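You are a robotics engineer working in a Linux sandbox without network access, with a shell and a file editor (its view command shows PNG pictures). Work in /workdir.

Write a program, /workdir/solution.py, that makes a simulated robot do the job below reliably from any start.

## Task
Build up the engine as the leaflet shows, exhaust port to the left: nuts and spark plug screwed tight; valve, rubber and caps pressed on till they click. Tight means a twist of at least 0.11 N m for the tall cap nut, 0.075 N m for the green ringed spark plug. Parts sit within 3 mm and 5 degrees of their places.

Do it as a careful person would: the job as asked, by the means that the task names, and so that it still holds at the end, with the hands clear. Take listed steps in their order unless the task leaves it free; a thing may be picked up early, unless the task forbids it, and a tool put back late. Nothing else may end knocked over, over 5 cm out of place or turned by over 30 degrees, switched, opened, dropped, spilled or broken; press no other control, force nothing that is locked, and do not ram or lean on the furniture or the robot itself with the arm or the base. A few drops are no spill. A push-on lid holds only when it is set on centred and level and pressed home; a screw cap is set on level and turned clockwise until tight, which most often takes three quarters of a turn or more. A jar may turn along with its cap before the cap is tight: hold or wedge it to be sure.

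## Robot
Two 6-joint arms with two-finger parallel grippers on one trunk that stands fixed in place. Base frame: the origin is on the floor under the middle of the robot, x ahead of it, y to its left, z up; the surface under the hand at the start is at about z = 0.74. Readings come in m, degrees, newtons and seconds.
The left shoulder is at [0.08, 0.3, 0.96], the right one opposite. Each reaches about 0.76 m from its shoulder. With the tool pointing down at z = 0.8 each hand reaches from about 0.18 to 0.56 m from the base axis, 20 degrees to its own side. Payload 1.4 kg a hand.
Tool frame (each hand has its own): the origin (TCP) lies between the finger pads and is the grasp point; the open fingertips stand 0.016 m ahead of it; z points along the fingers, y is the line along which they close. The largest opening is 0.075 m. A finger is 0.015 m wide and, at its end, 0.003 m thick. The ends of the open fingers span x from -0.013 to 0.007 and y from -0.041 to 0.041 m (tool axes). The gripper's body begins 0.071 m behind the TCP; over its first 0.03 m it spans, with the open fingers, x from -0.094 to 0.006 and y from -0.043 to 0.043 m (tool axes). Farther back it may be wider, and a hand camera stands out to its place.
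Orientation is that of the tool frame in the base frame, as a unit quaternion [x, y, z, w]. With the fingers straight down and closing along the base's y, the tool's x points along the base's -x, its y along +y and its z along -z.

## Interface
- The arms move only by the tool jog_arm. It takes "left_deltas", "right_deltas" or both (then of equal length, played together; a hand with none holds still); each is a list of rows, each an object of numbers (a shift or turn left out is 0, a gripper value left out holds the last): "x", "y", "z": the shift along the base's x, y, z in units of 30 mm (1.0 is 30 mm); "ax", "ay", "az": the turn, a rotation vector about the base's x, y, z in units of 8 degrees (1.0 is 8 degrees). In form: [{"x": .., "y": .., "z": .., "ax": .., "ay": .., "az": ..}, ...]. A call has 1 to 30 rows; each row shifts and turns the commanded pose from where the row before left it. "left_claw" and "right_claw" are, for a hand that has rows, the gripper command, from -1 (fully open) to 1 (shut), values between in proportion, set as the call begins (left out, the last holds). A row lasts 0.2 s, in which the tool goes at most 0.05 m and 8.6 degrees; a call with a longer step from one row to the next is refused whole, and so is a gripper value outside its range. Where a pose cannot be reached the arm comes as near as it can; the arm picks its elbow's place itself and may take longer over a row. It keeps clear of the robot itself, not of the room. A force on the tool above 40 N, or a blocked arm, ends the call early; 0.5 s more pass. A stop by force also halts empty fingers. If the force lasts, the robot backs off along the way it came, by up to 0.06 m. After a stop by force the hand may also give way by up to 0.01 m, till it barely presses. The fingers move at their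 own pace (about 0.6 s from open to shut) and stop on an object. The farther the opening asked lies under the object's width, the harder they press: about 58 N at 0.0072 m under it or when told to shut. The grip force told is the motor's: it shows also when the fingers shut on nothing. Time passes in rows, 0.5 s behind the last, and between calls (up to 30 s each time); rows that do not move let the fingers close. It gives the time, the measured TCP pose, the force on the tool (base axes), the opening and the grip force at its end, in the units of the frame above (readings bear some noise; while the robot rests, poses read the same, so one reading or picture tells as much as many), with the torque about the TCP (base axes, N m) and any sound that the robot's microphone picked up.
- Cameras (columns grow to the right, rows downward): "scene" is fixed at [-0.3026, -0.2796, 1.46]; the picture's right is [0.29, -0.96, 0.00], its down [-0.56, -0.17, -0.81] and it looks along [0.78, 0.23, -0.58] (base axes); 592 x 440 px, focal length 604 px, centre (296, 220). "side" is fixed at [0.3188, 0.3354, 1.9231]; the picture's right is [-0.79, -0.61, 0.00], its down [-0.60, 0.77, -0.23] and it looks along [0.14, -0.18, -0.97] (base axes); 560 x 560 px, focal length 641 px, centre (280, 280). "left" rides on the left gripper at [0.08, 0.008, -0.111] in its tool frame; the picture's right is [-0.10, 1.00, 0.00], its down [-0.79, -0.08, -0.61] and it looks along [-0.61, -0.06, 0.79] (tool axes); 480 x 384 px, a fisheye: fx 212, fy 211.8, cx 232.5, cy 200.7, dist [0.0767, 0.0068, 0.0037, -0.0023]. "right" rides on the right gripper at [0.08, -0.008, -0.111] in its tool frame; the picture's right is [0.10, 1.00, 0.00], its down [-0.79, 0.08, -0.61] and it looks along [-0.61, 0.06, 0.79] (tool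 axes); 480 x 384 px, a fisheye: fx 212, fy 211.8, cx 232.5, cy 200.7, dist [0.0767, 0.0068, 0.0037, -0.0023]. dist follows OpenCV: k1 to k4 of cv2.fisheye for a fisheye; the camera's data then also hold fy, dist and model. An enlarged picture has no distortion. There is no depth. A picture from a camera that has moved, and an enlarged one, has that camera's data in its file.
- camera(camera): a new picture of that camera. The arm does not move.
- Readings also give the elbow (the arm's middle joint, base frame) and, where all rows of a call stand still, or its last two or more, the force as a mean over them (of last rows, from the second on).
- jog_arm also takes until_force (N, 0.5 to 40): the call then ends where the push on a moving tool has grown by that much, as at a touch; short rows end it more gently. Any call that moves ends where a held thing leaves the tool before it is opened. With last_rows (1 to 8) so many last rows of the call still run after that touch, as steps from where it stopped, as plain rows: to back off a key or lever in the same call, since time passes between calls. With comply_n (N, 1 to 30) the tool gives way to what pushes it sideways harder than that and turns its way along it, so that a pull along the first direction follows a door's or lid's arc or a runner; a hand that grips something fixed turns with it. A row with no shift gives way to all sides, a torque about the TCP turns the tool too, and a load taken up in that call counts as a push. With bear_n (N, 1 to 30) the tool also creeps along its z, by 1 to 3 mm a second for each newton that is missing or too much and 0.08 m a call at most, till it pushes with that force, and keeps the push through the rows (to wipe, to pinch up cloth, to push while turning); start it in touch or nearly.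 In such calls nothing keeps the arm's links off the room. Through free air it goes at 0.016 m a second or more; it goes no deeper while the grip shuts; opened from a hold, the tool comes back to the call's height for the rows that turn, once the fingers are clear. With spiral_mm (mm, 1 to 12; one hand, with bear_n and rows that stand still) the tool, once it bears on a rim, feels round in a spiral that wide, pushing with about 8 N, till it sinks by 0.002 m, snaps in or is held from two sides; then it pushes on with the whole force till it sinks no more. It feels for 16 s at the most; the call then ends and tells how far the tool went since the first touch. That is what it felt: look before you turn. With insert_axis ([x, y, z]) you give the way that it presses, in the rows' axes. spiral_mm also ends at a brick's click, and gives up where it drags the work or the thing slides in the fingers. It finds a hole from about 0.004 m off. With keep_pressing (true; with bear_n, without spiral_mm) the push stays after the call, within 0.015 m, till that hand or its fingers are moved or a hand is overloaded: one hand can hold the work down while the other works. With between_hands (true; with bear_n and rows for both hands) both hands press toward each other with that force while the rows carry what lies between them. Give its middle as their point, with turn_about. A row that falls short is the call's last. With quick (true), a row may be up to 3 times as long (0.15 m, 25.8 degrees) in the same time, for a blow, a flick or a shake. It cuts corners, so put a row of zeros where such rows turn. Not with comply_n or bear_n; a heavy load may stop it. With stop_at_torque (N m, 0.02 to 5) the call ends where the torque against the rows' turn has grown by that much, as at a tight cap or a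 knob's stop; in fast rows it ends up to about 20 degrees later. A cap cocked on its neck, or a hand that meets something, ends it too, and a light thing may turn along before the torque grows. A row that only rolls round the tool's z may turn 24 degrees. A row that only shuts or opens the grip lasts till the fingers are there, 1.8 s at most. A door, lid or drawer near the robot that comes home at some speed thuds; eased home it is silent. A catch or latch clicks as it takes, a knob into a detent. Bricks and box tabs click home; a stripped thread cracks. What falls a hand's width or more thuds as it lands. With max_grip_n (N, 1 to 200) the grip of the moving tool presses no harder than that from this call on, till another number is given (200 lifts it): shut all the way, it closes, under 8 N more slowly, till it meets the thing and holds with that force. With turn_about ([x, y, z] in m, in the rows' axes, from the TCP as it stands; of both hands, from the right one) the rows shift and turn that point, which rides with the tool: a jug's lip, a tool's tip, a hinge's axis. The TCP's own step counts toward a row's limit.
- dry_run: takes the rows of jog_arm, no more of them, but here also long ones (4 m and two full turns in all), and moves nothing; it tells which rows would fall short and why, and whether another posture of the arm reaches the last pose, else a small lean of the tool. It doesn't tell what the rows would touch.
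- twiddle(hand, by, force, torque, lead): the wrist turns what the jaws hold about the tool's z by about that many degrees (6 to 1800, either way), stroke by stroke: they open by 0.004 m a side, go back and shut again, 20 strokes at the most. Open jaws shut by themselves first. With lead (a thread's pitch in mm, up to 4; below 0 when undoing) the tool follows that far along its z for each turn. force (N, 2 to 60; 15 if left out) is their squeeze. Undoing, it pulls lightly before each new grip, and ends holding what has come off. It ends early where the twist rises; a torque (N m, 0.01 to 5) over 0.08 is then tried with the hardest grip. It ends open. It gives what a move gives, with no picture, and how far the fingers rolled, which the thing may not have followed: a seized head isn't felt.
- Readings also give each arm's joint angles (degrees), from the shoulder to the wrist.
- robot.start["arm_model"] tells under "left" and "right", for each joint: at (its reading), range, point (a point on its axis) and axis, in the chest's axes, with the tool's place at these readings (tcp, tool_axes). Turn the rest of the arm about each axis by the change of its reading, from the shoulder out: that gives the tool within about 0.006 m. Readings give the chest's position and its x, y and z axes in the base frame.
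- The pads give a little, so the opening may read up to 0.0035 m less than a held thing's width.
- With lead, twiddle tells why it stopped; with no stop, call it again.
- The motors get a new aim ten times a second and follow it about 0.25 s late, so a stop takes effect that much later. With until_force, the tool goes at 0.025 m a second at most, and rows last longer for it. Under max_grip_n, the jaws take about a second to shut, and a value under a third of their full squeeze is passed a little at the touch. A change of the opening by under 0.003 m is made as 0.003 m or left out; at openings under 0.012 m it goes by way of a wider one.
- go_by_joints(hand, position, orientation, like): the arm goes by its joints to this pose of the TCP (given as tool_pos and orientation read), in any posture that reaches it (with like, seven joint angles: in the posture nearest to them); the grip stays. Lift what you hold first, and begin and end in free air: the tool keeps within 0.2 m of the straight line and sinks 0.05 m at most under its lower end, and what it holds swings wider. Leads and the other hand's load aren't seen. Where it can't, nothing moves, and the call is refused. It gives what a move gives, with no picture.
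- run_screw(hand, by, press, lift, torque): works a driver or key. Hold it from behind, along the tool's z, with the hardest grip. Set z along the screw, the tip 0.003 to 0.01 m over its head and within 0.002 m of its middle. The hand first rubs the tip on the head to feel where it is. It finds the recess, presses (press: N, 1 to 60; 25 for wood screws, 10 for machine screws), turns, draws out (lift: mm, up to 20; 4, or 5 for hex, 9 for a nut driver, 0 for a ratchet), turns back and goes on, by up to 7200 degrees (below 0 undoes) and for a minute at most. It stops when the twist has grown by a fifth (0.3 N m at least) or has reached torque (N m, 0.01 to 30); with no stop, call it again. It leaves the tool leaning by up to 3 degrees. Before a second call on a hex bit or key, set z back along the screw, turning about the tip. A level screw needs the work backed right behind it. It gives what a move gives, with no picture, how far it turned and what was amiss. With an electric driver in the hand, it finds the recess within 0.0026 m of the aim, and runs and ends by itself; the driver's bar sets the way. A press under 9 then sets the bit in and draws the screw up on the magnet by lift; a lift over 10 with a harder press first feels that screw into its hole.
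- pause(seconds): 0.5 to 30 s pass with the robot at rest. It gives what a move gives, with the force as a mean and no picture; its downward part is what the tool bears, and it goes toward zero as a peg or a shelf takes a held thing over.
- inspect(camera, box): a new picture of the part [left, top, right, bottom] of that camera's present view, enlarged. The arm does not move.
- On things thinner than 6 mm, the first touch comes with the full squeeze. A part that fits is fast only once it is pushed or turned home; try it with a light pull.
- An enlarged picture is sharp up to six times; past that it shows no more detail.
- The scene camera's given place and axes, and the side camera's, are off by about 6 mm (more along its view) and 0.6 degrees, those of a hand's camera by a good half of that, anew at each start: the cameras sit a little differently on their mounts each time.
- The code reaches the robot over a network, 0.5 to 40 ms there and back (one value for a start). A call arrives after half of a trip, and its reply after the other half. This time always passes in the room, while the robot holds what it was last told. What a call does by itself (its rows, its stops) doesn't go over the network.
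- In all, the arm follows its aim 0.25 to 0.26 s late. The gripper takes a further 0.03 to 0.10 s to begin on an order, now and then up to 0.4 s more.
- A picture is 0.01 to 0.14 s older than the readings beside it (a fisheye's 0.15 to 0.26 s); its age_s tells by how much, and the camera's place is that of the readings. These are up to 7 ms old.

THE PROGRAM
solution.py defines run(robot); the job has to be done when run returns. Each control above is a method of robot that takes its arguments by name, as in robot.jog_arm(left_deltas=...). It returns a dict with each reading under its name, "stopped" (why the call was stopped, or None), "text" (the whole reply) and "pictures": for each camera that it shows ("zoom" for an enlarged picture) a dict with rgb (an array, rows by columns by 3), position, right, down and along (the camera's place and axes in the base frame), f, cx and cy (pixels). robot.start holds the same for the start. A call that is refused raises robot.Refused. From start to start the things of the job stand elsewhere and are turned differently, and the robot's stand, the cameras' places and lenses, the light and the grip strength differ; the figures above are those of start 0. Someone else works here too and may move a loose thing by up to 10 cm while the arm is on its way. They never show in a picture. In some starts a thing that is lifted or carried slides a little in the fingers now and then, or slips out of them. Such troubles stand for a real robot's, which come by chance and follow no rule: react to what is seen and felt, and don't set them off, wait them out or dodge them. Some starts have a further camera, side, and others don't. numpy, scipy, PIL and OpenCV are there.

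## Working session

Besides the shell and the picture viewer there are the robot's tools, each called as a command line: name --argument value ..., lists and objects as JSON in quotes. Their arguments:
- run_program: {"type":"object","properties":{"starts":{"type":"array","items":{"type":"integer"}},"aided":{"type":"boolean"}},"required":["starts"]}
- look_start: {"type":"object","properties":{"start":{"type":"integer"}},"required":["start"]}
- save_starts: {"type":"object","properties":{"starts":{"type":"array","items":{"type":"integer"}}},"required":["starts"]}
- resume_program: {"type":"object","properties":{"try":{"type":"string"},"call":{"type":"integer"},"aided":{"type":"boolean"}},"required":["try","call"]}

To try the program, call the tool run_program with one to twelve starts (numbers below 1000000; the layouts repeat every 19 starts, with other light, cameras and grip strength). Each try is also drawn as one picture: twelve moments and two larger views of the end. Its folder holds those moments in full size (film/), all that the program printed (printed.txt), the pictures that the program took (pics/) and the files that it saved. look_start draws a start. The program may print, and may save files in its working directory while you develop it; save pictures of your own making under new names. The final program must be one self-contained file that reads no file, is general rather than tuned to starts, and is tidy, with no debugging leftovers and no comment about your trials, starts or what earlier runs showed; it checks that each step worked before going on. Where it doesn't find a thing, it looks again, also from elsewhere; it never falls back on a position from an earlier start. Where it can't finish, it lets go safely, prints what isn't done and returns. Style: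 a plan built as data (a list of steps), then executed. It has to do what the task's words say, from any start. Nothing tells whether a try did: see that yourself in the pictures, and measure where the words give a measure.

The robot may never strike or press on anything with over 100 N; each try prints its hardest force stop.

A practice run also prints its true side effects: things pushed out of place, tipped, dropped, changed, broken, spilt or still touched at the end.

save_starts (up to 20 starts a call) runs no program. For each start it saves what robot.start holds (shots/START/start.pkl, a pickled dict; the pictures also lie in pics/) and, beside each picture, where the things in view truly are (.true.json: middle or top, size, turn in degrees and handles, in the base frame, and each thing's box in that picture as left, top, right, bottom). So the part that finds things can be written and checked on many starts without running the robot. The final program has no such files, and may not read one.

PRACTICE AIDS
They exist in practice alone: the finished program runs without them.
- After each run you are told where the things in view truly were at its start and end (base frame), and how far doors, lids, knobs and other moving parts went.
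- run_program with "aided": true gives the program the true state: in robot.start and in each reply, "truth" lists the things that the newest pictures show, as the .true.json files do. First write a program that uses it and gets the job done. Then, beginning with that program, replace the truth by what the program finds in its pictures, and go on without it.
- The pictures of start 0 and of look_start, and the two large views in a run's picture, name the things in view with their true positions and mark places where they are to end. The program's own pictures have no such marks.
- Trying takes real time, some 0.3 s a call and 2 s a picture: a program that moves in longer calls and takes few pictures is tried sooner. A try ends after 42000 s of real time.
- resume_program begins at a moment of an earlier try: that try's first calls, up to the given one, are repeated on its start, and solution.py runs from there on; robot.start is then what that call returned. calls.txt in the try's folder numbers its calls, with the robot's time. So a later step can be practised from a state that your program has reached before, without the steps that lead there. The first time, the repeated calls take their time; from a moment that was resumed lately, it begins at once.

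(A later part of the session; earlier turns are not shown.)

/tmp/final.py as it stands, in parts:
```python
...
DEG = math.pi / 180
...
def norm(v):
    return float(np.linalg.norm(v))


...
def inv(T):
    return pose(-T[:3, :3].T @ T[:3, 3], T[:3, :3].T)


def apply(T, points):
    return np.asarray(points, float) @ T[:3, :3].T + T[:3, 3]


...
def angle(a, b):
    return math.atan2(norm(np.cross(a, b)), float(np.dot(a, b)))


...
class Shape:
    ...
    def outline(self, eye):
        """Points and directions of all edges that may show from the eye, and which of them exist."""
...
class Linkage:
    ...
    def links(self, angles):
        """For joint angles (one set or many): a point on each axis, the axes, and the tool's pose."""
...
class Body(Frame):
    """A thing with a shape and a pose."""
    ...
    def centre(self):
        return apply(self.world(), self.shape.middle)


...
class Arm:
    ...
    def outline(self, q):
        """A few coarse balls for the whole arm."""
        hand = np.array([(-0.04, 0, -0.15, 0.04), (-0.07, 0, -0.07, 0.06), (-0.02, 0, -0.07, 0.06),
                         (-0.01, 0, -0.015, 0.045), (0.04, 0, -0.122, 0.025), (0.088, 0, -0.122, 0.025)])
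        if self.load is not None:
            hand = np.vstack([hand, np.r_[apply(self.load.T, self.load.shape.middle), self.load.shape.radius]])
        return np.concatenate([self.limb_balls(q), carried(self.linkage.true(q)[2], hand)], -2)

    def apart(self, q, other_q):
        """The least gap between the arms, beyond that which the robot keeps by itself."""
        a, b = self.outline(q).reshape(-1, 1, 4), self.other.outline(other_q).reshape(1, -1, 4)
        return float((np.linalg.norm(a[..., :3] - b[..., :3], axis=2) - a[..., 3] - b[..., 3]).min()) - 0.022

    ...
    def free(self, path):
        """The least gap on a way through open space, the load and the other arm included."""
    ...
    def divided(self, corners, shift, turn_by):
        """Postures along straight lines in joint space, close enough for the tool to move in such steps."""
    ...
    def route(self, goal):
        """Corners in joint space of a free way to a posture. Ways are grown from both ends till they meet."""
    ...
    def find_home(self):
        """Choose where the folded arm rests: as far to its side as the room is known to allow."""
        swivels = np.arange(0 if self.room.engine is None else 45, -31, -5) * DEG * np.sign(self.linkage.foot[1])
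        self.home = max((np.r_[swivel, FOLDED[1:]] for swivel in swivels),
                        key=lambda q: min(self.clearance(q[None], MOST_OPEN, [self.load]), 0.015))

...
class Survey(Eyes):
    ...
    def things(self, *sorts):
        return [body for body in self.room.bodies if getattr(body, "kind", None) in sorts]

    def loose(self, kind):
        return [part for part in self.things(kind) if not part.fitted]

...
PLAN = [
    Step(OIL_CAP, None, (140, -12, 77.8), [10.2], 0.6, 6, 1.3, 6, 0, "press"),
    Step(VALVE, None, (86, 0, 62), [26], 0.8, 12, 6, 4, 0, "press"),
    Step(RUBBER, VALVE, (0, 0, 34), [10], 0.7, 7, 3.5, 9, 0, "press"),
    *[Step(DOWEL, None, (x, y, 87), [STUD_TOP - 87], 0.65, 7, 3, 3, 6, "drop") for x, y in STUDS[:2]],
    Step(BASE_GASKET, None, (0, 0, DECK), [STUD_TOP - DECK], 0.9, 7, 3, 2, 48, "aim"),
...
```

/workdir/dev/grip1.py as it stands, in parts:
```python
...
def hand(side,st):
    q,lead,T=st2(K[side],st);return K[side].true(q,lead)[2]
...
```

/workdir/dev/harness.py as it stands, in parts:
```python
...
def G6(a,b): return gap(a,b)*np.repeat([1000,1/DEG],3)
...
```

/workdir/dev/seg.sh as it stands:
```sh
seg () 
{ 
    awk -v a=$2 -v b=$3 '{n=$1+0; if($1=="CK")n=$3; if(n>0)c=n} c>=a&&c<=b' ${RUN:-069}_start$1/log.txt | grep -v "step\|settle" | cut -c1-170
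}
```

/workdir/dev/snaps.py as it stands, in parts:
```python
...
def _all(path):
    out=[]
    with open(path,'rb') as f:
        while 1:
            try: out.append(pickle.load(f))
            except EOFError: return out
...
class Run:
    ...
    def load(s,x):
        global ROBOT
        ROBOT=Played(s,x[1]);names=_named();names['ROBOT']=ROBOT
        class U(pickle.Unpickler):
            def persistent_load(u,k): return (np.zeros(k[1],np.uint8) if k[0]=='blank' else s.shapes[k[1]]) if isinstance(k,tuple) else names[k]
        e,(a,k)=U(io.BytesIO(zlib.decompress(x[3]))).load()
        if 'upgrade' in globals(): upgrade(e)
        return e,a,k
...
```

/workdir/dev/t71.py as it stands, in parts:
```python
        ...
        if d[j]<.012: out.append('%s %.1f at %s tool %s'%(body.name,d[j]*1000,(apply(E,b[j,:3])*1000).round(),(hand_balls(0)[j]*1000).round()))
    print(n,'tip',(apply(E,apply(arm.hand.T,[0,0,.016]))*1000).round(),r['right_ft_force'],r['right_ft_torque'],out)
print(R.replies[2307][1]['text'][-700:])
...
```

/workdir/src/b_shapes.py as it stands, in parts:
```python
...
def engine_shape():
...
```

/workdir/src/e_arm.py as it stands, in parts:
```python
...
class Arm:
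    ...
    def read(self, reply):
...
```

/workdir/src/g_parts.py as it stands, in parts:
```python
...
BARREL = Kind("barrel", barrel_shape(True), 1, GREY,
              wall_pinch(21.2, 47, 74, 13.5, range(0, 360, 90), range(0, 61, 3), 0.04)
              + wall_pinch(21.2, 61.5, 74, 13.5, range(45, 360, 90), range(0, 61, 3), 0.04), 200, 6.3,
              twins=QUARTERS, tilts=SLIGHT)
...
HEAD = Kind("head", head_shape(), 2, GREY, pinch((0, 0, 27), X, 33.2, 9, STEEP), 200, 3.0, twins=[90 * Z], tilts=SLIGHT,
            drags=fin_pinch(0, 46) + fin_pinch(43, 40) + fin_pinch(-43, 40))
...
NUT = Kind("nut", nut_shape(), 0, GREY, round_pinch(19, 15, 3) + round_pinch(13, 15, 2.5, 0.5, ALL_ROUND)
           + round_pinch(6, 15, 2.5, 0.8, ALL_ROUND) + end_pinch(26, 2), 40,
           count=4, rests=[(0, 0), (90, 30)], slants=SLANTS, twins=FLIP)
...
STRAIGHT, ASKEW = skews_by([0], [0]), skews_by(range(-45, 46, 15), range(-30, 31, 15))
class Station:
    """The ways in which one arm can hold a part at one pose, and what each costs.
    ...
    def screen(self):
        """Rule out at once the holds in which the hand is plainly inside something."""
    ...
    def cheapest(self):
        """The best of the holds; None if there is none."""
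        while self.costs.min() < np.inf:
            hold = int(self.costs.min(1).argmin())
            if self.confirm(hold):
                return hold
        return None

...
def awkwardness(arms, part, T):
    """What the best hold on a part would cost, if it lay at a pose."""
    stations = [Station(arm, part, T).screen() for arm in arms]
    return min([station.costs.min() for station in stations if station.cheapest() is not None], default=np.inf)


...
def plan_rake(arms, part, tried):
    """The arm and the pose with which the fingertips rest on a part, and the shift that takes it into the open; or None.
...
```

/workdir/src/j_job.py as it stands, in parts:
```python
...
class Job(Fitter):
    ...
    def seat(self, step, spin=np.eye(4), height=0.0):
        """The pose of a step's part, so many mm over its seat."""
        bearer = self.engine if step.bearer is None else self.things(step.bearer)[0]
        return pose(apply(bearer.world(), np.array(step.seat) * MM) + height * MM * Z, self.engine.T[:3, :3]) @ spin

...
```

```bash
cd /workdir/dev; sed -n 330,553p ../src/e_arm.py; cat > /tmp/t3.py <<'EOF'
exec(open('/workdir/dev/snaps.py').read())
rs={n:(k,r) for n,k,r in _all('/workdir/runs/083_start101/replies.pkl')}
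for n in (909,912,913,915):
    k,r=rs[n];print(n,k,[l[:400] for l in r['text'].split('\n') if not l.startswith(('right','chest'))])
EOF
python3 /tmp/t3.py
```

```text
            lead = moving * np.sign(ahead) + (1 - moving) * lead * 0.5
            leads.append(lead)
        aims = path[1:] + np.array(leads) * (self.friction(path[1:]) - self.linkage.errors[PLAY]) + push
        eased = [path[-1] - self.relief(path[-1])] if self.load is not None and self.load.kind.weight else []
        trouble = self.play(np.vstack([self.q] * wait + [aims] + [aims[-1]] * rest + eased), **options)
        record('follow', self, path)
        if trouble:
            raise Trouble(f"the {self.side} arm was stopped: {trouble}")
        if free and rest > 1 and not eased:
            way = np.sign(path[-1] - path[-2]) * (np.abs(path[-1] - path[-2]) > 0.2 * DEG)
            self.lessons += np.abs(way)
            change = np.abs(way) * np.clip(self.q - path[-1], -DEG, DEG) * np.maximum(1 / (self.lessons + 6), 0.04)
            self.droop, self.drag = self.droop - change, np.maximum(self.drag - change * way, -0.25 * DEG)

    def travel(self, goal, rest=2):
        """Go through open space to a posture, slowly where it is narrow."""
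        self.anchor()
        path = self.divided(self.route(goal), 0.04 if self.load is None else 0.032, 8 * DEG)
        pieces = [self.divided([a, b], 0.01, 2.5 * DEG)[1:] if self.free(np.linspace(a, b, 3)[1:]) < 0.014 else b
                  for a, b in zip(path, path[1:])]
        self.follow(np.vstack(pieces), rest, free=True)
        if np.abs(self.q - goal).max() > 6 * DEG:
            raise Trouble(f"the {self.side} arm did not get through")

    def anchor(self):
        """Set the command anew: the rows only add to it, and it strays at a stop or while the hand touches things."""
        if not self.adrift:
            return
        T = self.linkage.links(self.command)[2]
        try:
            reply = self.robot.go_by_joints(hand=self.side, position=T[:3, 3].tolist(),
                                            orientation=Rotation.from_matrix(T[:3, :3]).as_quat().tolist(),
                                            like=list(self.reply[self.side + "_joint angles"]))
        except self.robot.Refused:
            return
        self.adrift = False
        self.room.listen(reply)
        self.read(reply)
        self.other.read(reply)

    def find_home(self):
        """Choose where the folded arm rests: as far to its side as the room is known to allow."""
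        swivels = np.arange(0 if self.room.engine is None else 45, -31, -5) * DEG * np.sign(self.linkage.foot[1])
        self.home = max((np.r_[swivel, FOLDED[1:]] for swivel in swivels),
                        key=lambda q: min(self.clearance(q[None], MOST_OPEN, [self.load]), 0.015))

    def park(self):
        self.find_home()
        if np.abs(self.q - self.home).max() > 6 * DEG:
            self.travel(self.home, rest=0)

    def lift(self, shift, step=0.008, rest=2):
        """Go straight by a shift, or as much of it as the arm reaches. Tells whether it moved."""
        for share in (1, 0.7, 0.4):
            goal = shifted(self.hand.T, share * shift)
            if self.postures(goal)[1] > -DEG:
                self.glide(goal, step, rest)
                return True
        return False

    def retreat(self):
        """Lift the hand and its load till they are clear of things."""
        for _ in range(7):
            way = exit_way(self.hand.T) if self.load is None else Z
            if self.free(self.q[None]) > 0.006 or not self.lift(0.025 * way, rest=1):
                return

    def glide(self, goal, step=0.012, rest=2, free=False):
        """Go straight to a pose."""
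        way = gap(self.hand.T, goal)
        count = int(max(norm(way[:3]) / step, norm(way[3:]) / (500 * step * DEG))) + 1
        path, room = self.postures(np.array([blend(self.hand.T, goal, (k + 1) / count) for k in range(count)]))
        if room.min() < -3 * DEG:
            raise Trouble(f"the {self.side} arm cannot reach")
        self.follow(path, rest, free=free)

    def sinking(self, point):
        """The way in which a point of the hand goes down when the shoulder alone turns."""
        return unit(self.linkage.jacobian(self.q, point)[:3, 1])

    def nudge_by(self, error, point, weights):
        """Make up for a small shift and turn of a point of the hand, by a short tug on the fewest joints."""
        J, error, options = weights @ self.linkage.jacobian(self.q, point), weights @ error, []
        for chosen in itertools.product((0, 1), repeat=6):
            step = np.linalg.solve((J * chosen).T @ (J * chosen) + 1e-4 * np.eye(6), (J * chosen).T @ error)
            options.append((norm(error - J @ step) ** 2 + norm(J * chosen * JITTER) ** 2, step))
        step = min(options[1:], key=lambda option: option[0])[1]
        way, start, play = np.sign(step), self.q, self.linkage.errors[PLAY]
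        link = start + play * self.slack
        end, friction = link + step - play * way, self.friction(start) * way
        boost = np.where(way * self.tugged > 0, self.boost, TUG)
        tug, hold = (np.where(step, end + friction * share, self.aim) for share in (boost, 0.55))
        if self.play([tug, tug, hold]):
            self.anchor()
        share = (self.q + play * self.slack - link) / np.where(step, step, np.nan)
        trace('   step', self.side, step / DEG, 'share', share, 'boost', boost, 'friction', friction / DEG)
        boost = np.clip(boost + 0.12 * (share < 0.35) + 0.08 * (share < 0.1) - 0.16 * (share > 1.5), TUG - 0.3, TUG + 1.2)
        self.boost, self.tugged = np.where(step, boost, self.boost), np.where(step, way, self.tugged)

    def settle(self, goal, tolerance=1.2 * MM, tries=4):
        """Bring the fingertips close to where a pose puts them."""
        weights = np.diag([1, 1, 1, 0.02, 0.02, 0.02])
        for _ in range(tries):
            error = gap(self.hand.T, goal)
            trace('settle', weights @ error * 1000)
            if norm(weights @ error) < tolerance:
                break
            self.nudge_by(error, self.hand.T[:3, 3], weights)

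    def sink(self, point, depth):
        """Lower a point of the hand by turning the shoulder alone, which keeps it from straying sideways."""
        rate = -self.linkage.jacobian(self.q, point)[2, 1]
        end, lead = self.q[1] + depth / rate, self.friction(self.q)[1] * 1.1
        aims = np.tile(self.q + (self.aim - self.q) * 0.5, (6, 1))
        for _ in range(2 + bool(np.any(self.heft(self.q)))):
            aims[:, 1] = np.interp(range(6), (0, 4), (self.q[1], end)) + lead
            self.play(aims)
            trace('  sink', depth * 1000, 'short', (end - self.q[1]) * rate * 1000)
            if (end - self.q[1]) * rate < 2.5 * MM:
                break
            lead += min(end - self.q[1], 0.6 * DEG)
        self.adrift = True

    def leaning(self, force, point):
        """The lead of the command with which a point of the hand pushes with a force."""
        torque = self.linkage.jacobian(self.q, point)[:3].T @ force
        return torque / STIFFNESS

    def shake(self, point, radius, twist, force):
        """Stir a point of the hand round in small circles, and twist it to and fro, while it pushes down."""
        shares = np.abs(np.sin(np.linspace(0, math.pi, 22)[1:])) ** 0.5
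        circles = [shifted(about(point, rot(Z * twist * share * math.sin(k * 0.6))) @ self.hand.T,
                           radius * share * compass(k * math.pi / 4)) for k, share in enumerate(shares)]
        push = np.outer(np.maximum.accumulate(shares), self.leaning(-force * Z, point))
        self.follow(self.postures(np.array(circles))[0], rest=1, push=push)
        trace('  shake', force, G6(circles[-1], self.hand.T))
        self.play([self.q])

    def press(self, point, force):
        """Push a point of the hand down with a force, and ease off again."""
        self.anchor()
        start, lead = self.q, self.leaning(-force * Z, point)
        way = gap(*self.linkage.links(np.array([start, start + lead]))[2])
        shares = np.linspace(0, 1, min(int(max(norm(way[:3]) / 0.03, norm(way[3:]) / (6 * DEG))) + 2, 14))
        self.play(start + np.r_[shares[1:], 1, 1, shares[-2::-1]][:, None] * lead)
        self.adrift = True

    def claw(self, opening, force=200):
        """The order to open or shut the fingers; they press with this force at the most."""
        return {self.side + "_claw": float(np.clip(1 - 2 * opening / MOST_OPEN, -1, 1)), "max_grip_n": force}

    def has_lost(self):
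        return self.load is not None and self.opening < 0.4 * self.gripped

    def check_load(self):
        if self.has_lost():
            raise Trouble(f"the {self.load.name} has slipped out of the fingers")

    def jaws(self, opening, force=200, rows=1):
        return self.play([self.aim] * rows, **self.claw(opening, force))

    # ---- seeing

    def box_round(self, centre, half):
        """The box of the fisheye picture whose enlargement covers a square, given as slopes off the axis."""
        lens = self.lens
        matrix = np.array([[lens["f"], 0, lens["cx"]], [0, lens.get("fy", lens["f"]), lens["cy"]], [0, 0, 1.0]])
        dist, size = np.array(lens["dist"], float), lens["rgb"].shape[1::-1]
        corners = np.array([[-1, -1], [1, -1], [1, 1], [-1, 1.0]])
        pixels = cv2.fisheye.distortPoints((centre + half * corners)[None], matrix, dist)[0]
        box = np.array([max(pixels[0, 0], pixels[3, 0]), max(pixels[0, 1], pixels[1, 1]),
                        min(pixels[1, 0], pixels[2, 0]), min(pixels[2, 1], pixels[3, 1])])
        box[:2] = np.clip(box[:2], 0, np.array(size) - 20.0)
        box[2:] = np.clip(box[2:], box[:2] + 20, size)
        return box.tolist()

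    def picture(self, point, radius):
        """An enlarged picture of the ball round a point."""
        local = apply(inv(self.hand.T @ self.mount), point)
        depth = max(local[2], 0.03)
        half = min(max(radius * norm(local) / depth ** 2, 0.17), 1.1)
        reply = self.robot.inspect(camera=self.side, box=self.box_round(np.clip(local[:2] / depth, -1.3, 1.3), half))
        view = View(reply["pictures"]["zoom"], Frame(self.mount, self.hand))
        view.arm, view.covers = self, self.fingers + [self.palm]
        view.limbs = np.vstack([self.limb_balls(self.q)[:11], self.other.outline(self.other.q)])
        return view

    def cover(self):
        """The arm as another camera sees it."""
        return self.fingers + [self.palm, Body("camera", CAMERA, np.eye(4), self.hand, 2 * MM)]

    def viewpoints(self, point, far, rise, want=None):
        """Postures from which the camera sees a point past the fingers, the most convenient first."""
        outward = heading(point - self.linkage.foot)
        yaw, pitch, roll, distance = (a.ravel() for a in np.meshgrid(
            outward + np.arange(-180, 180, 15) * DEG, np.arange(90 - rise[1], 91 - rise[0], 8) * DEG,
            np.array([-70, -35, 0, 35, 70]) * DEG, np.linspace(*far, 4)))
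        R = stance(yaw, pitch, roll)
        eyes = point - R[:, :, 2] * distance[:, None]
        R = R @ turns(1, np.array(11 * DEG))
        q, room = self.linkage.readings(poses_of(eyes - R @ self.mount[:3, 3], R))
        cost = np.linalg.norm((q - self.q) * JOINT_COST, axis=1) + 8 * (distance - far[0])
        if want is not None:
            cost += want(eyes)
        order = [k for k in np.argsort(cost) if room[k] > 2 * ROOM_TO_LIMITS]
        return q[order], eyes[order]

    def face(self, point, far=(0.2, 0.32), rise=(35, 90), want=None, sees=None, avoid=None):
        """Take the camera to where it sees a point. Tells whether there is such a place."""
        ways = 0
        for q, eye in zip(*self.viewpoints(point, far, rise, want)):
            if avoid is not None and self.apart(q, avoid) < 0.008:
                continue
            if (sees is None or sees(eye)) and self.free(q[None]) > 0.025:
                try:
                    self.travel(q, rest=3)
                    return True
                except Trouble:
                    ways += 1
                    if ways > 2:
                        break
        return False


909 jog_arm ['t: 1078.6', 'left_tool_pos: [0.5043, 0.0428, 0.9686]', 'left_orientation: [0.086, 0.787, -0.599, 0.121]', 'left_ft_force: [-0.4, -0.6, -0.1]', 'left_mean force: [-0.38, -0.19, -0.18]', 'left_ft_torque: [0.01, 0.01, 0.05]', 'left_opening: 0.0245', 'left_grasp_force: 0.1', 'left_joint angles: [11.6, 40.3, 0.0, 84.0, 8.0, 22.0, 32.3]', 'left_elbow: [0.2469, 0.2619, 1.1609]', 'stops so far: 1, the hardest at 41 N']
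912 jog_arm ['t: 1081.6', 'left_tool_pos: [0.5085, -0.0466, 0.9763]', 'left_orientation: [0.278, 0.882, -0.141, 0.354]', 'left_ft_force: [-6.0, 14.4, -5.7]', 'left_ft_torque: [-0.61, 0.12, -0.15]', 'left_opening: 0.0238', 'left_grasp_force: 0.1', 'left_joint angles: [37.0, 36.4, 0.0, 66.1, 32.7, 88.4, 2.6]', 'left_elbow: [0.2011, 0.1939, 1.172]', 'left hand out of reach, approached as far as the arm can: row 9 (row 9: the arm would meet the other arm; short by 0.014 m and 7.0 degrees)', "left joints allow a turn about the tool's z of: [0.0, -110.0]", 'stops so far: 1, the hardest at 41 N']
913 jog_arm ['t: 1082.5', 'left_tool_pos: [0.5083, -0.0449, 0.9775]', 'left_orientation: [0.291, 0.883, -0.131, 0.343]', 'left_ft_force: [-8.1, 15.2, -6.0]', 'left_ft_torque: [-0.56, 0.0, -0.16]', 'left_opening: 0.0238', 'left_grasp_force: 0.1', 'left_joint angles: [37.1, 37.9, 0.0, 62.5, 36.6, 88.6, 1.2]', 'left_elbow: [0.205, 0.19, 1.1681]', 'left hand out of reach, approached as far as the arm can: row 2 (row 2: the arm would meet the other arm; short by 0.003 m and 0.0 degrees)', "left joints allow a turn about the tool's z of: [0.0, -120.0]", 'stops so far: 1, the hardest at 41 N']
915 jog_arm ['t: 1085.2', 'left_tool_pos: [0.5069, -0.0429, 0.9855]', 'left_orientation: [0.303, 0.895, -0.119, 0.306]', 'left_ft_force: [-5.2, 11.2, -6.5]', 'left_ft_torque: [-0.26, 0.09, 0.08]', 'left_opening: 0.0238', 'left_grasp_force: 0.0', 'left_joint angles: [36.9, 43.4, 0.0, 49.0, 49.2, 88.2, 0.2]', 'left_elbow: [0.221, 0.1789, 1.152]', 'left hand out of reach, approached as far as the arm can: row 4 (row 4: the arm would meet the other arm; short by 0.006 m and 0.0 degrees)', "left joints allow a turn about the tool's z of: [0.0, -120.0]", 'stops so far: 1, the hardest at 41 N']
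```

```bash
cd /workdir/dev; cat > /tmp/t4.py <<'EOF'
exec(open('/workdir/dev/snaps.py').read())
R=Run('083_start101')
e,a,k=R.load(R.snaps[-1])
L,Rr=e.arms if e.arms[0].side=='left' else e.arms[::-1]
def rep(n):
    r=R.replies[n][1]
    for a in e.arms: a.command=None;a.read(r)
    A,B=L.outline(L.q),Rr.outline(Rr.q)
    d=np.linalg.norm(A[:,None,:3]-B[None,:,:3],axis=2)-A[:,None,3]-B[None,:,3]
    i,j=np.unravel_index(d.argmin(),d.shape)
    print(n,'apart',round(L.apart(L.q,Rr.q)*1000,1),i,j,len(A),'free',round(L.free(L.q[None])*1000,1),(L.q/DEG).round(),(Rr.q/DEG).round(),L.hand.T[:3,3].round(3),Rr.hand.T[:3,3].round(3), r['right_ft_force'])
    print('   told-true', G6(L.linkage.links(L.q)[2],L.hand.T), G6(Rr.linkage.links(Rr.q)[2],Rr.hand.T))
for n in (909,912,913,914,915): rep(n)
rep(909)
L.find_home();way=L.route(L.home);print([(q/DEG).round() for q in way])
path=L.divided(way,0.04,8*DEG)
print([round(L.apart(q,Rr.q)*1000) for q in path])
def told_outline(a,q):
    t=a.linkage.true;a.linkage.true=lambda q,*x:a.linkage.links(q)
    o=a.outline(q);a.linkage.true=t;return o
def tapart(q):
    A,B=told_outline(L,q),told_outline(Rr,Rr.q)
    return (np.linalg.norm(A[:,None,:3]-B[None,:,:3],axis=2)-A[:,None,3]-B[None,:,3]).min()-0.022
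print([round(tapart(q)*1000) for q in path])
EOF
python3 /tmp/t4.py; cd ../runs; grep -l "out of reach" 07[56]*/log.txt 081*/log.txt; grep -h "out of reach" 07[56]*/log.txt 081*/log.txt | sort | uniq -c
```

```text
909 apart 35.2 17 15 20 free 35.2 [-12.  40.  84.   8. 158. -32.] [ 22.  30.  74.  56.  79. -15.] [0.5  0.04 0.97] [ 0.47 -0.12  0.95] [-2.9, -1.0, -4.9]
   told-true [-2.73 -1.08  6.06 -1.03 -0.23 -0.52] [ 4.18 -4.56  0.06 -3.4  -2.15  4.28]
912 apart -67.5 15 15 20 free -67.5 [-37.  36.  66.  33.  92.  -3.] [ 21.  29.  73.  60.  80. -15.] [ 0.51 -0.05  0.98] [ 0.46 -0.13  0.96] [-4.0, -6.4, -1.6]
   told-true [-0.35 -6.95  4.64 -2.5  -0.35  0.23] [ 3.78 -3.93  0.44 -2.99 -1.87  4.52]
913 apart -68.2 15 15 20 free -68.2 [-37.  38.  63.  37.  91.  -1.] [ 21.  29.  73.  60.  80. -15.] [ 0.51 -0.05  0.98] [ 0.46 -0.13  0.96] [-4.5, -6.6, -1.6]
   told-true [-0.22 -7.09  4.38 -2.5  -0.36  0.3 ] [ 3.78 -3.93  0.46 -2.99 -1.86  4.52]
914 apart -67.7 15 15 20 free -67.7 [-37.  41.  56.  43.  92.  -1.] [ 21.  29.  73.  60.  80. -15.] [ 0.51 -0.05  0.99] [ 0.46 -0.13  0.96] [-3.5, -6.1, -0.2]
   told-true [ 0.14 -7.03  4.05 -2.36 -0.47  0.51] [ 3.77 -3.92  0.48 -3.01 -1.86  4.51]
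915 apart -67.7 15 15 20 free -67.7 [-37.  43.  49.  49.  92.  -0.] [ 21.  29.  73.  60.  80. -15.] [ 0.51 -0.05  0.99] [ 0.47 -0.13  0.96] [-2.6, -7.1, -0.4]
   told-true [ 0.06 -7.49  3.76 -2.35 -0.5   0.56] [ 3.74 -3.88  0.48 -3.04 -1.87  4.5 ]
909 apart 35.2 17 15 20 free 35.2 [-12.  40.  84.   8. 158. -32.] [ 22.  30.  74.  56.  79. -15.] [0.5  0.04 0.97] [ 0.47 -0.12  0.95] [-2.9, -1.0, -4.9]
   told-true [-3.33 -2.19  6.02 -1.01 -0.23 -0.65] [ 5.77 -8.12  0.14 -3.4  -2.14  3.79]
[array([-12.,  40.,  84.,   8., 158., -32.]), array([ 45., -55., 126.,  56.,  90.,   0.])]
[35, 60, 91, 124, 159, 193, 227, 259, 291, 320, 348, 375, 399, 406, 393, 379, 362]
[39, 64, 94, 126, 160, 194, 228, 260, 292, 321, 350, 376, 401, 406, 393, 378, 361]
076_start82/log.txt
081_start109/log.txt
      3 oil cap: the right arm was stopped: out of reach
      1 rubber: the right arm was stopped: out of reach
```

```bash
cd /workdir/dev; sed -n 36,65p harness.py
```

```text
    with open(f"ck_{r['t']:.1f}_{ROBOT.n}.pkl",'wb') as f:
        pickle.dump((np.r_[r['left_tool_pos'],r['right_tool_pos']],ROBOT.n),f);P(f).dump(state)
    print(f"CK call {ROBOT.n} t {r['t']:.0f} cpu {time.process_time():.0f} {label}")
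def load_ck(path,robot=None):
    names=_named();names['ROBOT']=robot
    class U(pickle.Unpickler):
        def persistent_load(s,k): return names[k]
    with open(path,'rb') as f:
        n=pickle.load(f)[1];return U(f).load(),n
def restore():
    r=ROBOT.start
    if r['t']==0: return None
    if 'SNAP' in globals(): return from_snap(*SNAP)[0]
    here=np.r_[r['left_tool_pos'],r['right_tool_pos']]
    files=[f for f in sorted(glob.glob("/workdir/runs/*/ck_*.pkl"),reverse=True) if abs(float(f.split('ck_')[1].split('_')[0])-r['t'])<3+r['t']*.01]
    best=min(files,key=lambda f:round(norm(pickle.load(open(f,'rb'))[0]-here)*1000+.2*abs(float(f.split('ck_')[1].split('_')[0])-r['t']),1))
    state,ROBOT.n=load_ck(best,ROBOT);print('resumed',best,r['t'],(pickle.load(open(best,'rb'))[0]-here)*1000)
    if 'upgrade' in globals(): upgrade(state)
    for a in state.arms: a.read(r)
    return state
def pack(view,**kw):
    a=view.arm
    return dict(rgb=cv2.imencode('.png',view.rgb)[1],f=view.f,cx=view.centre[0]+.5,cy=view.centre[1]+.5,hand=view.frame.parent.T.copy(),mount=view.frame.T.copy(),
        side=a.side,opening=a.opening,q=a.q.copy(),oq=a.other.q.copy(),ohand=a.other.hand.T.copy(),oopening=a.other.opening,**kw)
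def show(view,bodies,name='',covers=()):
    im=(255*(view.rgb[...,::-1]/255.)**(1/1.3)).astype(np.uint8).copy()
    for k,b in enumerate(bodies):
        n,p,a=visible(view,b,covers,250,border=0)
        for u,v in view.project(apply(b.world(),p)): cv2.circle(im,(int(round(u*4)),int(round(v*4))),3,[(0,255,0),(255,255,0),(255,0,255),(0,255,255)][k%4],-1,cv2.LINE_AA,2)
    cv2.putText(im,f'{ROBOT.n} {name}',(4,14),0,.5,(0,255,255),1);cv2.imwrite(f'v{ROBOT.n:04d}_{len(glob.glob(f"v{ROBOT.n:04d}*"))}.jpg',im)
```

```bash
cd /workdir/runs; rm -rf 083_start101/pics; ls -d *_start{1,20,39,58,77,96} 2>/dev/null; for d in 07[56]_start77 07[56]_start58 081_start96; do [ -f $d/log.txt ] && { echo $d; grep " room " $d/log.txt | awk '$NF>3||$NF=="inf"' | head -5; grep "^found" $d/log.txt | grep -o "('nut'[^)]*)" ; grep "plan nut" $d/log.txt | cut -c1-200 | tail -3; }; done; cd ../dev; cat > /tmp/t2.py <<'EOF'
exec(open('/workdir/dev/snaps.py').read())
R=Run('081_start96')
x=[s for s in R.snaps if 480<s[1]<520][0]
e,a,k=R.load(x)
old=e.engine.shape
p=[p for p in e.loose(NUT) if abs(apply(inv(e.engine.T),p.centre())[1])<.08][0]
print(inv(e.engine.T)@p.T, e.engine.T[:3,3])
tall = [Body("ghost", step.kind.shape, e.seat(step)) for step in PLAN if step.kind.weight]
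for shape in (old,engine_shape()):
  e.engine.shape=shape
  for g in ([],tall):
    bodies=e.room.bodies;e.room.bodies=[b for b in bodies if not(g and b in e.things(BARREL,HEAD))]+g
    st=[Station(arm,p,p.T,skews=ASKEW).screen() for arm in e.arms]
    ask=min([s.costs.min() for s in st if s.cheapest() is not None],default=np.inf)
    r=plan_rake(e.arms,p,[])
    print(shape is old,len(g),awkwardness(e.arms,p,p.T),'askew',ask,r and (r[0].side,angle(r[1][:3,2],-Z)/DEG,e.engine.T[:3,:3].T@r[2]*1000))
    e.room.bodies=bodies
EOF
python3 /tmp/t2.py
```

```text
010_start1
046_start1
048_start1
064_start1
065_start1
066_start1
069_start20
070_start39
073_start58
076_start77
081_start96
076_start77
576 room nut inf inf
576 room washer 2.57 3.20
('nut', [-130.0, -79.0, 7.0], 90, 1.17)
('nut', [21.0, -122.0, 14.0], 90, 1.15)
('nut', [89.0, -60.0, 12.0], 90, 1.14)
('nut', [93.0, -152.0, 21.0], 0, 1.0)
1746 plan nut 4.39 [('right', 'hold 29 lean 78', 'skew 0', 29, [0.03, -0.03, 0.18], 1.0)]
1952 plan nut 9.46 [('right', 'hold 124 lean 90', 'skew 15', 40, [0.5, -0.05, 0.01], -0.0), ('right', 'hold 26 lean 60', 'skew 0', 29, [-0.03, 0.03, 0.18], 1.0)]
1984 plan nut 2.36 [('right', 'hold 26 lean 60', 'skew 0', 29, [-0.03, 0.03, 0.18], 1.0)]
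081_start96
488 room nut 4.80 inf
496 room washer 1.39 3.16
496 room washer 3.93 4.04
('nut', [89.0, -60.0, 12.0], 90, 1.17)
('nut', [-130.0, -79.0, 7.0], 90, 1.15)
('nut', [21.0, -122.0, 15.0], 90, 1.05)
('nut', [93.0, -152.0, 21.0], 0, 0.91)
2345 plan nut inf []
2365 plan nut inf []
2380 plan nut inf []
[[-0.16 -0.3  -0.94  0.1 ]
 [-0.46 -0.82  0.34 -0.06]
 [-0.87  0.48 -0.    0.01]
 [ 0.    0.    0.    1.  ]] [ 0.38 -0.09  0.74]
True 0 inf askew 4.830226126290743 ('left', 24.0, array([ 35.11, -35.6 ,   0.  ]))
True 2 inf askew 4.830226126290743 ('left', 29.99999999999999, array([ 35.11, -35.6 ,   0.  ]))
False 0 inf askew 5.215714715783802 ('left', 24.0, array([ 35.11, -35.6 ,   0.  ]))
False 2 inf askew 5.215714715783802 ('left', 29.99999999999999, array([ 35.11, -35.6 ,   0.  ]))
```

```bash
cd /workdir/runs; . ../dev/seg.sh; RUN=081 seg 96 850 916 | grep -v "lock\|line up" | head -50; echo ....; RUN=081 seg 100 975 1036 | grep -v "lock\|line up" | head -40
```

```text
853 load washer 0.99 94 [-0.06  0.04  0.09 -0.35  0.19 -0.17] opening 15.00
855 triangulate [0.99 0.97 0.72 0.72 0.7  0.97] [-0.02  0.16 -0.35  0.27 -0.   -0.01]
859 off [0.63 1.43] height 7.18 [ 0.79 -1.4   0.01]
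863 off [-0.16  0.84] height 6.36 [ 0.65 -1.51  0.01]
867 off [-0.03  1.06] height 6.02 [ 0.79 -1.49  0.01]
871 off [-0.01  0.58] height 6.35 [ 0.9  -1.46  0.01]
872   sink 10.85 short 6.80
873   sink 10.85 short 4.46
876 lowered [ 1.92 -0.65  2.62 -1.09  0.61 -0.  ]
877   shake 3 [ 1.2   1.33 -1.76  0.06  0.04  0.12]
881 lowered [ 3.18  0.44  0.23 -0.08  1.19 -0.  ]
886 load washer 1.00 94 [-0.1  -0.05  0.2  -0.22 -0.11 -0.13] opening 15.00
888 triangulate [1.   0.98 0.74 0.73 0.73 0.61] [-0.08  0.09 -0.16 -0.03  0.06  0.01]
892 off [0.75 2.62] height 8.29 [ 1.05 -1.34  0.01]
896 off [-0.83  0.73] height 7.85 [ 1.2  -1.5   0.01]
900 off [0.08 1.22] height 6.56 [ 0.94 -1.09  0.01]
904 off [-0.4   0.22] height 6.46 [ 1.03 -1.29  0.01]
905   sink 10.96 short 5.96
906   sink 10.96 short 4.64
909 lowered [ 1.85  0.13  1.98 -0.99  0.62 -0.  ]
910   shake 3 [ 1.06  1.92 -1.03  0.12 -0.27  0.17]
914 lowered [ 3.52  0.87  0.26 -0.09  0.91  0.  ]
washer: the washer does not go on
CK call 915 t 1047 cpu 203 trouble
....
975 lowered [-1.22 -0.9   0.31  0.65  1.52 -0.  ]
980 load washer 0.91 91 [ 0.2  -0.03 -0.2   0.16  0.06 -0.25] opening 14.00
982 triangulate [0.88 0.87 0.87 0.87 0.86 0.86] [-0.68 -0.54  0.43 -0.21 -0.11  0.1 ]
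986 off [-0.43  0.26] height 4.51 [ 0.14 -0.83  0.  ]
990 off [0.09 0.19] height 3.82 [-0.08 -0.93  0.  ]
991   sink 8.32 short 5.03
992   sink 8.32 short 4.50
995 lowered [ 0.07 -0.33  0.94  0.06  0.83  0.  ]
996   shake 3 [-0.26 -0.27 -0.21 -0.01 -0.04 -0.02]
1000 lowered [-0.37 -0.65 -0.7   0.42  0.38  0.  ]
1005 load washer 0.92 91 [ 0.06 -0.03 -0.09  0.13 -0.16 -0.2 ] opening 14.00
1007 triangulate [0.89 0.87 0.87 0.87 0.87 0.87] [-0.96 -0.74  0.58 -0.25  0.12  0.05]
1011 off [-0.91  0.5 ] height 12.23 [ 0.13 -0.93  0.01]
1015 off [-0.01 -0.08] height 2.39 [-0.42 -1.11  0.  ]
1019 off [ 0.05 -0.11] height 2.36 [-0.43 -1.15  0.  ]
1023 off [-0.   -0.16] height 9.77 [-0.54 -1.    0.01]
1024   sink 14.27 short 5.55
1025   sink 14.27 short 5.09
1028 lowered [0.24 0.1  1.28 0.57 0.78 0.  ]
1029   shake 3 [-1.04  0.28 -0.85 -0.02  0.12  0.08]
1033 lowered [-0.51 -0.65 -0.71  0.87  0.36  0.  ]
washer: the washer does not go on
CK call 1034 t 1184 cpu 216 trouble
```

```bash
cd /workdir/dev; python3 final.py /tmp/final.py; awk 'length>120{print FNR": "$0}' /tmp/final.py
```

```text
unused in start {'spin'}
3700 lines; over 120: 59 over 130: 9 max 138
311:     s.solid(np.vstack([level(polygon(r, 12), z) for r, z in ((26, 42), (26, 51), (9, 56))]), "black", at(128, 0, 42, -Y))
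1150:         self.told = pose(reply[self.side + "_tool_pos"], Rotation.from_quat(reply[self.side + "_orientation"]).as_matrix())
1199:         degrees = np.array([0.48, 0.35, 0.6, 1.0, 0.95, 0.74]) + np.abs(self.linkage.weight(q)) * [0, 0.12, 0.08, 0.25, 0, 0]
1207:         """How much of a great burden is left to the friction at rest: with the command too far ahead, the arm is stopped."""
1245:         least = min(self.off_trunk(q, opening) - 0.004, self.room.clearance(self.limb_balls(q)[..., 3:, :], skip) - 0.006)
1289:             return (not len(middle) or self.free(middle) > max(least, 0.012)) and self.free(np.r_[path[:3], path[-3:]]) > least
1437:         boost = np.clip(boost + 0.12 * (share < 0.35) + 0.08 * (share < 0.1) - 0.16 * (share > 1.5), TUG - 0.3, TUG + 1.2)
1582:     grid = np.stack(np.broadcast_arrays(np.arange(0.15, 0.95, cell)[None], np.arange(-0.7, 0.7, cell)[:, None], TABLE), -1)
1714:                 if norm(q - arm.q) > 0.3 and arm.free(q[None]) > 0.025 and (done > 1 or arm.linkage.true(q)[2][2, 3] > 1.01):
1779:     return [np.interp(z[low] + height, z[edge], along[edge]) for edge in (slice(low, None, -1), slice(low, None))], z[low]
1884: RUBBER = Kind("rubber", rubber_shape(), 0, GREY, round_pinch(21, 36.7, 7) + round_pinch(15, 36.7, 3, 0.5, ALL_ROUND), 30,
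1907: PLUG_CAP = Kind("plug cap", plug_cap_shape(), 0, ["scarlet", "red"], round_pinch(27, 21, 5) + round_pinch(18, 21, 3, 0.5, ALL_ROUND)
1976:     cost = 2 * np.exp(-np.maximum(room, 0) / (8 * DEG)) + 0.1 * (q[:, 5] / 1.5) ** 2 + 0.15 * (q[:, 4] - math.pi / 2) ** 2
2015:             room = np.minimum(room, arm.linkage.readings(poses_of(poses[:, :3, 3] + rise * exit_way(poses), poses[:, :3, :3]))[1])
2016:             self.costs[chunk[holds], spins] = (strain(q, room) + np.exp(-low[able] / (1.5 * MM)) + 6 * poses[:, 2, 1] ** 2
2043:             least = min(shut, self.arm.clearance(path, opening, [] if askew else [self.part], table=False)) + self.leeway
2127:         self.arm, self.hold, self.width, self.opening = source.arm, hold, source.widths[hold], source.openings[hold, spin]
2145:     spots = [(spot, min(body.shape.gap(apply(inv(body.world()), spot[None]), np.zeros(1)) for body in others) - 0.05) for spot in spots]
2180:         yaw, pitch, roll = (a.ravel() * DEG for a in np.meshgrid(range(-90, 91, 30), range(-30, 91, 8), range(-180, 180, 15)))
2255:     """Poses in which the shut fingers lie across an outer fin of the head, their tips behind it, and what each costs."""
2256:     R = stance(*(a.ravel() * DEG for a in np.meshgrid(np.arange(-30, 31, 10) + [[0], [180]], range(42, 70, 3), range(-60, 61, 15))))
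2265:     """The arm and the pose with which the fingertips rest on a part, and the shift that takes it into the open; or None.
2271:     costs, lengths, ways = steepness(poses) + abs(poses[:, 2, 1]), (0.015, 0.025, 0.035, 0.05), level(polygon(1.0, 24), 0)
2273:         (poses, costs), lengths, ways = hooks(part), np.arange(0.025, 0.16, 0.01), ways[np.abs(ways @ part.T[:3, 0]) > 0.85]
2283:             cost = min(awkwardness(arms, part, T), 9) + 3 * math.exp(-free / 0.01) + 20 * length + 60 * remoteness(arms, T)
2284:             options.append((cost + sum(math.exp(-(angle(way, shift) / 0.3) ** 2) for _, _, shift in tried), length * way))
2321:     station = min((row[0] for row in stations if row[0].cheapest() is not None), key=lambda one: one.costs.min(), default=None)
2363:         self.shares = hue_shares(cv2.resize(view.soft, None, fx=0.5, fy=0.5, interpolation=cv2.INTER_AREA), view.arm.bench)
2460:             patch = cv2.remap(chart.found, chart.pixels(grid).astype(np.float32), None, cv2.INTER_LINEAR, borderValue=-0.04)
2516:         poses = [shifted(self.room.dropped(shape, T), rise * Z) for T in poses for rise in ((0, 0.007) if big else (0,))]
2524:         """Fit a body's edges, with the cameras' places in doubt by a sway. Gives the share that was found, and their number."""
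2553:             body.merit = 0.5 + (match - 0.5) * min(count / 50, 1) + 0.2 * np.clip(area, 0, 1.5) + 0.03 * flat - 0.04 * (sway > MM)
2680:             return sum((5 * np.exp(-np.sum((way - old) ** 2, 1) / 0.35 ** 2) for old in ways), 3 * np.maximum(0.6 - abs(way @ axis), 0))
2683:             for share, arm in itertools.product((0.8, 0.4), sorted(self.arms, key=lambda one: norm(one.linkage.foot - point))):
2684:                 covers = [body for body in self.room.bodies if body.shape.distance(apply(inv(body.world()), point[None]))[0] > 0
2687:                 if arm.face(point, (0.17 + radius, 0.3 + radius), (40, 90), want, lambda eye: unhidden(eye, ring, covers).mean() > share):
2699:             hints += [(RACK, pose((*gasket.T[:2, 3], TABLE), rot(Z * (heading(gasket.T[:3, 0]) + k * math.pi / 2))) @ pose(0.06 * X))
2733:             colour, ground = view.tints(points, []) - view.arm.bench, view.on_level(view.project(points), TABLE + 2 * MM)
2740:         """Turn the barrel by quarter turns till its exhaust port is where pictures show it, and note if that is sure."""
2764:             again = last and norm(found.centre() - last.centre()) < 4 * MM and angle(found.T[:3, 2], last.T[:3, 2]) < 10 * DEG
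2814:             match, edges = refind(view, part, self.covers(arm), part.spun(motions), slack, np.array([0.25, 0.1, 0.25]) * slack,
2829:         free = [arm.hand.doubt(0.002, 0.005)] + [body.doubt((0.003, 0.003, 1e-5), (1e-5, 1e-5, 0.02)) for body in bodies]
2898:         arm.follow(path, push=np.outer(np.linspace(1, 0.5, len(path)), arm.leaning(0.7 * part.kind.weight * pull, poses[0, :3, 3])))
2934:         path = arm.postures(np.array([shifted(arm.hand.T, share * rise * exit_way(arm.hand.T)) for share in (0, 0.5)]))[0]
2935:         free = [margin for margin in MARGINS if arm.clearance(path, arm.opening + 2 * margin, [part], table=False) > 3 * MM]
3075:             results.append((np.mean([m if edges > 20 else 0.5 for m, edges in matches]) - 0.015 * bool(results), part.world()))
3226:         """The arm and the hand poses of a long clockwise stroke on a seated part, unlike those that have been tried on it."""
3233:             room = np.minimum(room, arm.linkage.readings(poses_of(poses[:, :3, 3] + (thread.rise + 8) * MM * Z, poses[:, :3, :3]))[1])
3234:             gaps = np.array([arm.clearance(one[None], thread.opening, [part]) if r > 0 else -1 for one, r in zip(q, room)])
3293:         """Turn a part that stands on its thread till it sinks no more and the fingers slip. Tells whether it is tight."""
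3376:                 cost += np.minimum(((np.arccos(-poses[:, 2, 2]) - 36 * DEG) / (25 * DEG)) ** 2 + (poses[:, 2, 0] > 0), 1.5)
3377:                 cost += sum(0.4 * (arm.linkage.readings(about(point, rot(-Z * a)) @ poses)[1] < 3 * DEG) for a in (0.7, 1.5))
3420:         """A loose part that keeps the hands from another, and the move that takes it aside; else that other and None."""
3553:         able = [left > 3 * DEG and arm.clearance(q[None], arm.opening + 0.008, [part]) > 2 * MM for q, left in zip(path, room)]
3597:             poses += [about(poses[1][:3, 3], rot(across * way * 7 * DEG)) @ self.seat(step, spin, 5.5) for way in (1, -1)]
3620:         """Push a hanging part down and towards its place, with a finger on each side of the stud where it is highest."""
3623:         spot = max((spot for spot in spots if norm(spot[:2]) < part.shape.radius), key=lambda spot: apply(part.world(), spot)[2])
3625:         arm = self.touch(part, spot, STRADDLE if part.kind is not DOWEL else 0.008, lambda poses: 2 * (poses[:, :3, 1] @ out) ** 2)
3656:         return all(self.persist("getting ready", stage, 3) for stage in (self.raise_hands, self.get_bearings, self.look_round))
```

```bash
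cd /workdir; sed -n 1,131p src/a_geometry.py; grep -n "poses_of(poses\[" src/*.py | cut -c1-190; grep -n "np.meshgrid" src/*.py | cut -c1-190; sed -n '/def triangulate/,/def make_out/p' src/h_skills.py; grep -n "grid = np.stack\|norm(q - arm.q)" -B3 -A2 src/f_start.py
```

```text
import collections
import functools
import itertools
import math

import cv2
import numpy as np
from scipy.spatial import ConvexHull
from scipy.spatial.transform import Rotation

cv2.setNumThreads(1)

MM = 1e-3
DEG = math.pi / 180
TABLE = 0.74
X, Y, Z = np.eye(3)


class Trouble(Exception):
    """A step did not come out as it should."""


# ---------------------------------------------------------------- geometry

def unit(v):
    return v / np.maximum(np.linalg.norm(v, axis=-1, keepdims=True), 1e-12)


def norm(v):
    return float(np.linalg.norm(v))


def wrap(angle, period=2 * math.pi):
    return (angle + period / 2) % period - period / 2


def rot(vector):
    return cv2.Rodrigues(np.asarray(vector, float))[0]


def rotvec(matrix):
    return Rotation.from_matrix(matrix).as_rotvec()


def pose(position=(0, 0, 0), matrix=None):
    T = np.eye(4)
    T[:3, 3] = position
    if matrix is not None:
        T[:3, :3] = matrix
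    return T


def turn(axis, angle):
    return pose(matrix=rot(np.asarray(axis, float) * angle))


def inv(T):
    return pose(-T[:3, :3].T @ T[:3, 3], T[:3, :3].T)


def apply(T, points):
    return np.asarray(points, float) @ T[:3, :3].T + T[:3, 3]


def shifted(T, by):
    return pose(T[:3, 3] + by, T[:3, :3])


def about(point, matrix):
    """The motion that turns everything round a point."""
    return pose(point - matrix @ point, matrix)


def nudge(T, step):
    """T moved by a shift and a turn given in its own axes."""
    return T @ pose(step[:3], rot(step[3:]))


def between(A, B):
    """The step, in A's axes, that nudges A to B."""
    D = inv(A) @ B
    return np.r_[D[:3, 3], rotvec(D[:3, :3])]


def gap(A, B):
    """The shift and the turn from A to B, in base axes."""
    return np.r_[B[:3, 3] - A[:3, 3], rotvec(B[:3, :3] @ A[:3, :3].T)]


def blend(A, B, share):
    step = gap(A, B) * share
    return pose(A[:3, 3] + step[:3], rot(step[3:]) @ A[:3, :3])


def swing(a, b):
    """The least turn that takes direction a to direction b."""
    axis = np.cross(a, b)
    return rot(unit(axis) * math.atan2(norm(axis), float(np.dot(a, b))))


def angle(a, b):
    return math.atan2(norm(np.cross(a, b)), float(np.dot(a, b)))


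def heading(v):
    return math.atan2(v[1], v[0])


def compass(yaw):
    return np.array([math.cos(yaw), math.sin(yaw), 0.0])


def polygon(radius, corners, phase=0.0):
    a = phase + np.arange(corners) * 2 * math.pi / corners
    return radius * np.c_[np.cos(a), np.sin(a)]


def rounded(width, depth, radius, steps=4):
    """The outline of a rectangle with round corners."""
    points = []
    for k, (sx, sy) in enumerate([(1, 1), (-1, 1), (-1, -1), (1, -1)]):
        a = (k + np.linspace(0, 1, steps + 1 if radius else 1)) * math.pi / 2
        points.append(np.c_[sx * (width / 2 - radius) + radius * np.cos(a),
                            sy * (depth / 2 - radius) + radius * np.sin(a)])
    return np.vstack(points)


def level(outline, z):
    return np.c_[outline, np.full(len(outline), float(z))]


src/g_parts.py:270:            room = np.minimum(room, arm.linkage.readings(poses_of(poses[:, :3, 3] + rise * exit_way(poses), poses[:, :3, :3]))[1])
src/g_parts.py:364:        q, room = arm.linkage.readings(np.array([poses_of(poses[:, :3, 3] + way, poses[:, :3, :3]) for way in ways]))
src/h_skills.py:472:            room = np.minimum(room, arm.linkage.readings(poses_of(poses[:, :3, 3] + (thread.rise + 8) * MM * Z, poses[:, :3, :3]))[1])
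src/h_skills.py:508:        high = poses_of(poses[:, :3, 3] + thread.rise * MM * Z, poses[:, :3, :3])
src/h_skills.py:544:            return poses_of(poses[:, :3, 3] + height * Z, poses[:, :3, :3])
src/j_job.py:212:        room = np.minimum(room, arm.postures(poses_of(poses[:, :3, 3] + HOVER * exit_way(poses), poses[:, :3, :3]))[1])
src/e_arm.py:524:        yaw, pitch, roll, distance = (a.ravel() for a in np.meshgrid(
src/g_parts.py:350:    R = stance(*(a.ravel() * DEG for a in np.meshgrid(range(0, 360, 15), range(0, 60, 6), rolls)))
src/g_parts.py:435:        yaw, pitch, roll = (a.ravel() * DEG for a in np.meshgrid(range(-90, 91, 30), range(-30, 91, 8), range(-180, 180, 15)))
src/g_parts.py:511:    R = stance(*(a.ravel() * DEG for a in np.meshgrid(np.arange(-30, 31, 10) + [[0], [180]], range(42, 70, 3), range(-60, 61, 15))))
    def triangulate(self, arm):
        """Find with both cameras how the load sits, from many first guesses of its tilt and its distance."""
        part, start, axes, results = arm.load, arm.load.world(), arm.hand.T[:3, :3], []
        own, other = self.close_ups(arm, part.centre(), part.shape.radius + 0.012)
        sight = unit(part.centre() - own.eye())
        tilts = range(-32, 33, 8) if part.shape.radius < 0.025 else (0,)
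        motions = [shifted(about(part.centre(), rot(axes[:, 1] * tilt * DEG)), far * MM * sight)
                   for tilt in tilts for far in np.arange(-9, 10, 1.5)]
        for motion in [np.eye(4)] + [motion for _, motion, _ in guesses(other, part, [], motions, 2, 2, keep=5)]:
            part.place(motion @ start)
            part.doubt((0.002, 0.0006, 0.002), (2 * DEG, 5 * DEG, 3 * DEG), axes)
            fit([(own, part), (other, part)], [part], reach=1.5 * MM)
            matches = fit([(own, part), (other, part)], [part], reach=MM)
            results.append((np.mean([m if edges > 20 else 0.5 for m, edges in matches]) - 0.015 * bool(results), part.world()))
        match, T = max(results, key=lambda result: result[0])
        part.place(T if match > 0.6 else start)
        trace('triangulate', np.array([m for m, _ in results]), G6(start, part.world()))
        for view in (own, other): show(view, [part], 'triangulate')

    def make_out(self, arm, point):
18-def spot_engine(view):
19-    """The engine, found by its red plate, and how well it matches."""
20-    cell = 4 * MM
21:    grid = np.stack(np.broadcast_arrays(np.arange(0.15, 0.95, cell)[None], np.arange(-0.7, 0.7, cell)[:, None], TABLE), -1)
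22-    colour = tint(cv2.remap(view.soft, view.project(grid).astype(np.float32), None, cv2.INTER_LINEAR))
23-    red = ((colour[..., 0] > 0.5) & (colour[..., 1] < 0.5 * colour[..., 0])).astype(np.uint8)
--
151-                doubts.append(math.log(np.trace(influence @ arm.linkage.spread @ influence.T))
152-                              - (0.35 if done else 3) * norm((q - arm.q) * JOINT_COST))
153-            for q in postures[np.argsort(doubts)[::-1]]:
154:                if norm(q - arm.q) > 0.3 and arm.free(q[None]) > 0.025 and (done > 1 or arm.linkage.true(q)[2][2, 3] > 1.01):
155-                    arm.travel(q, rest=3)
156-                    break
```

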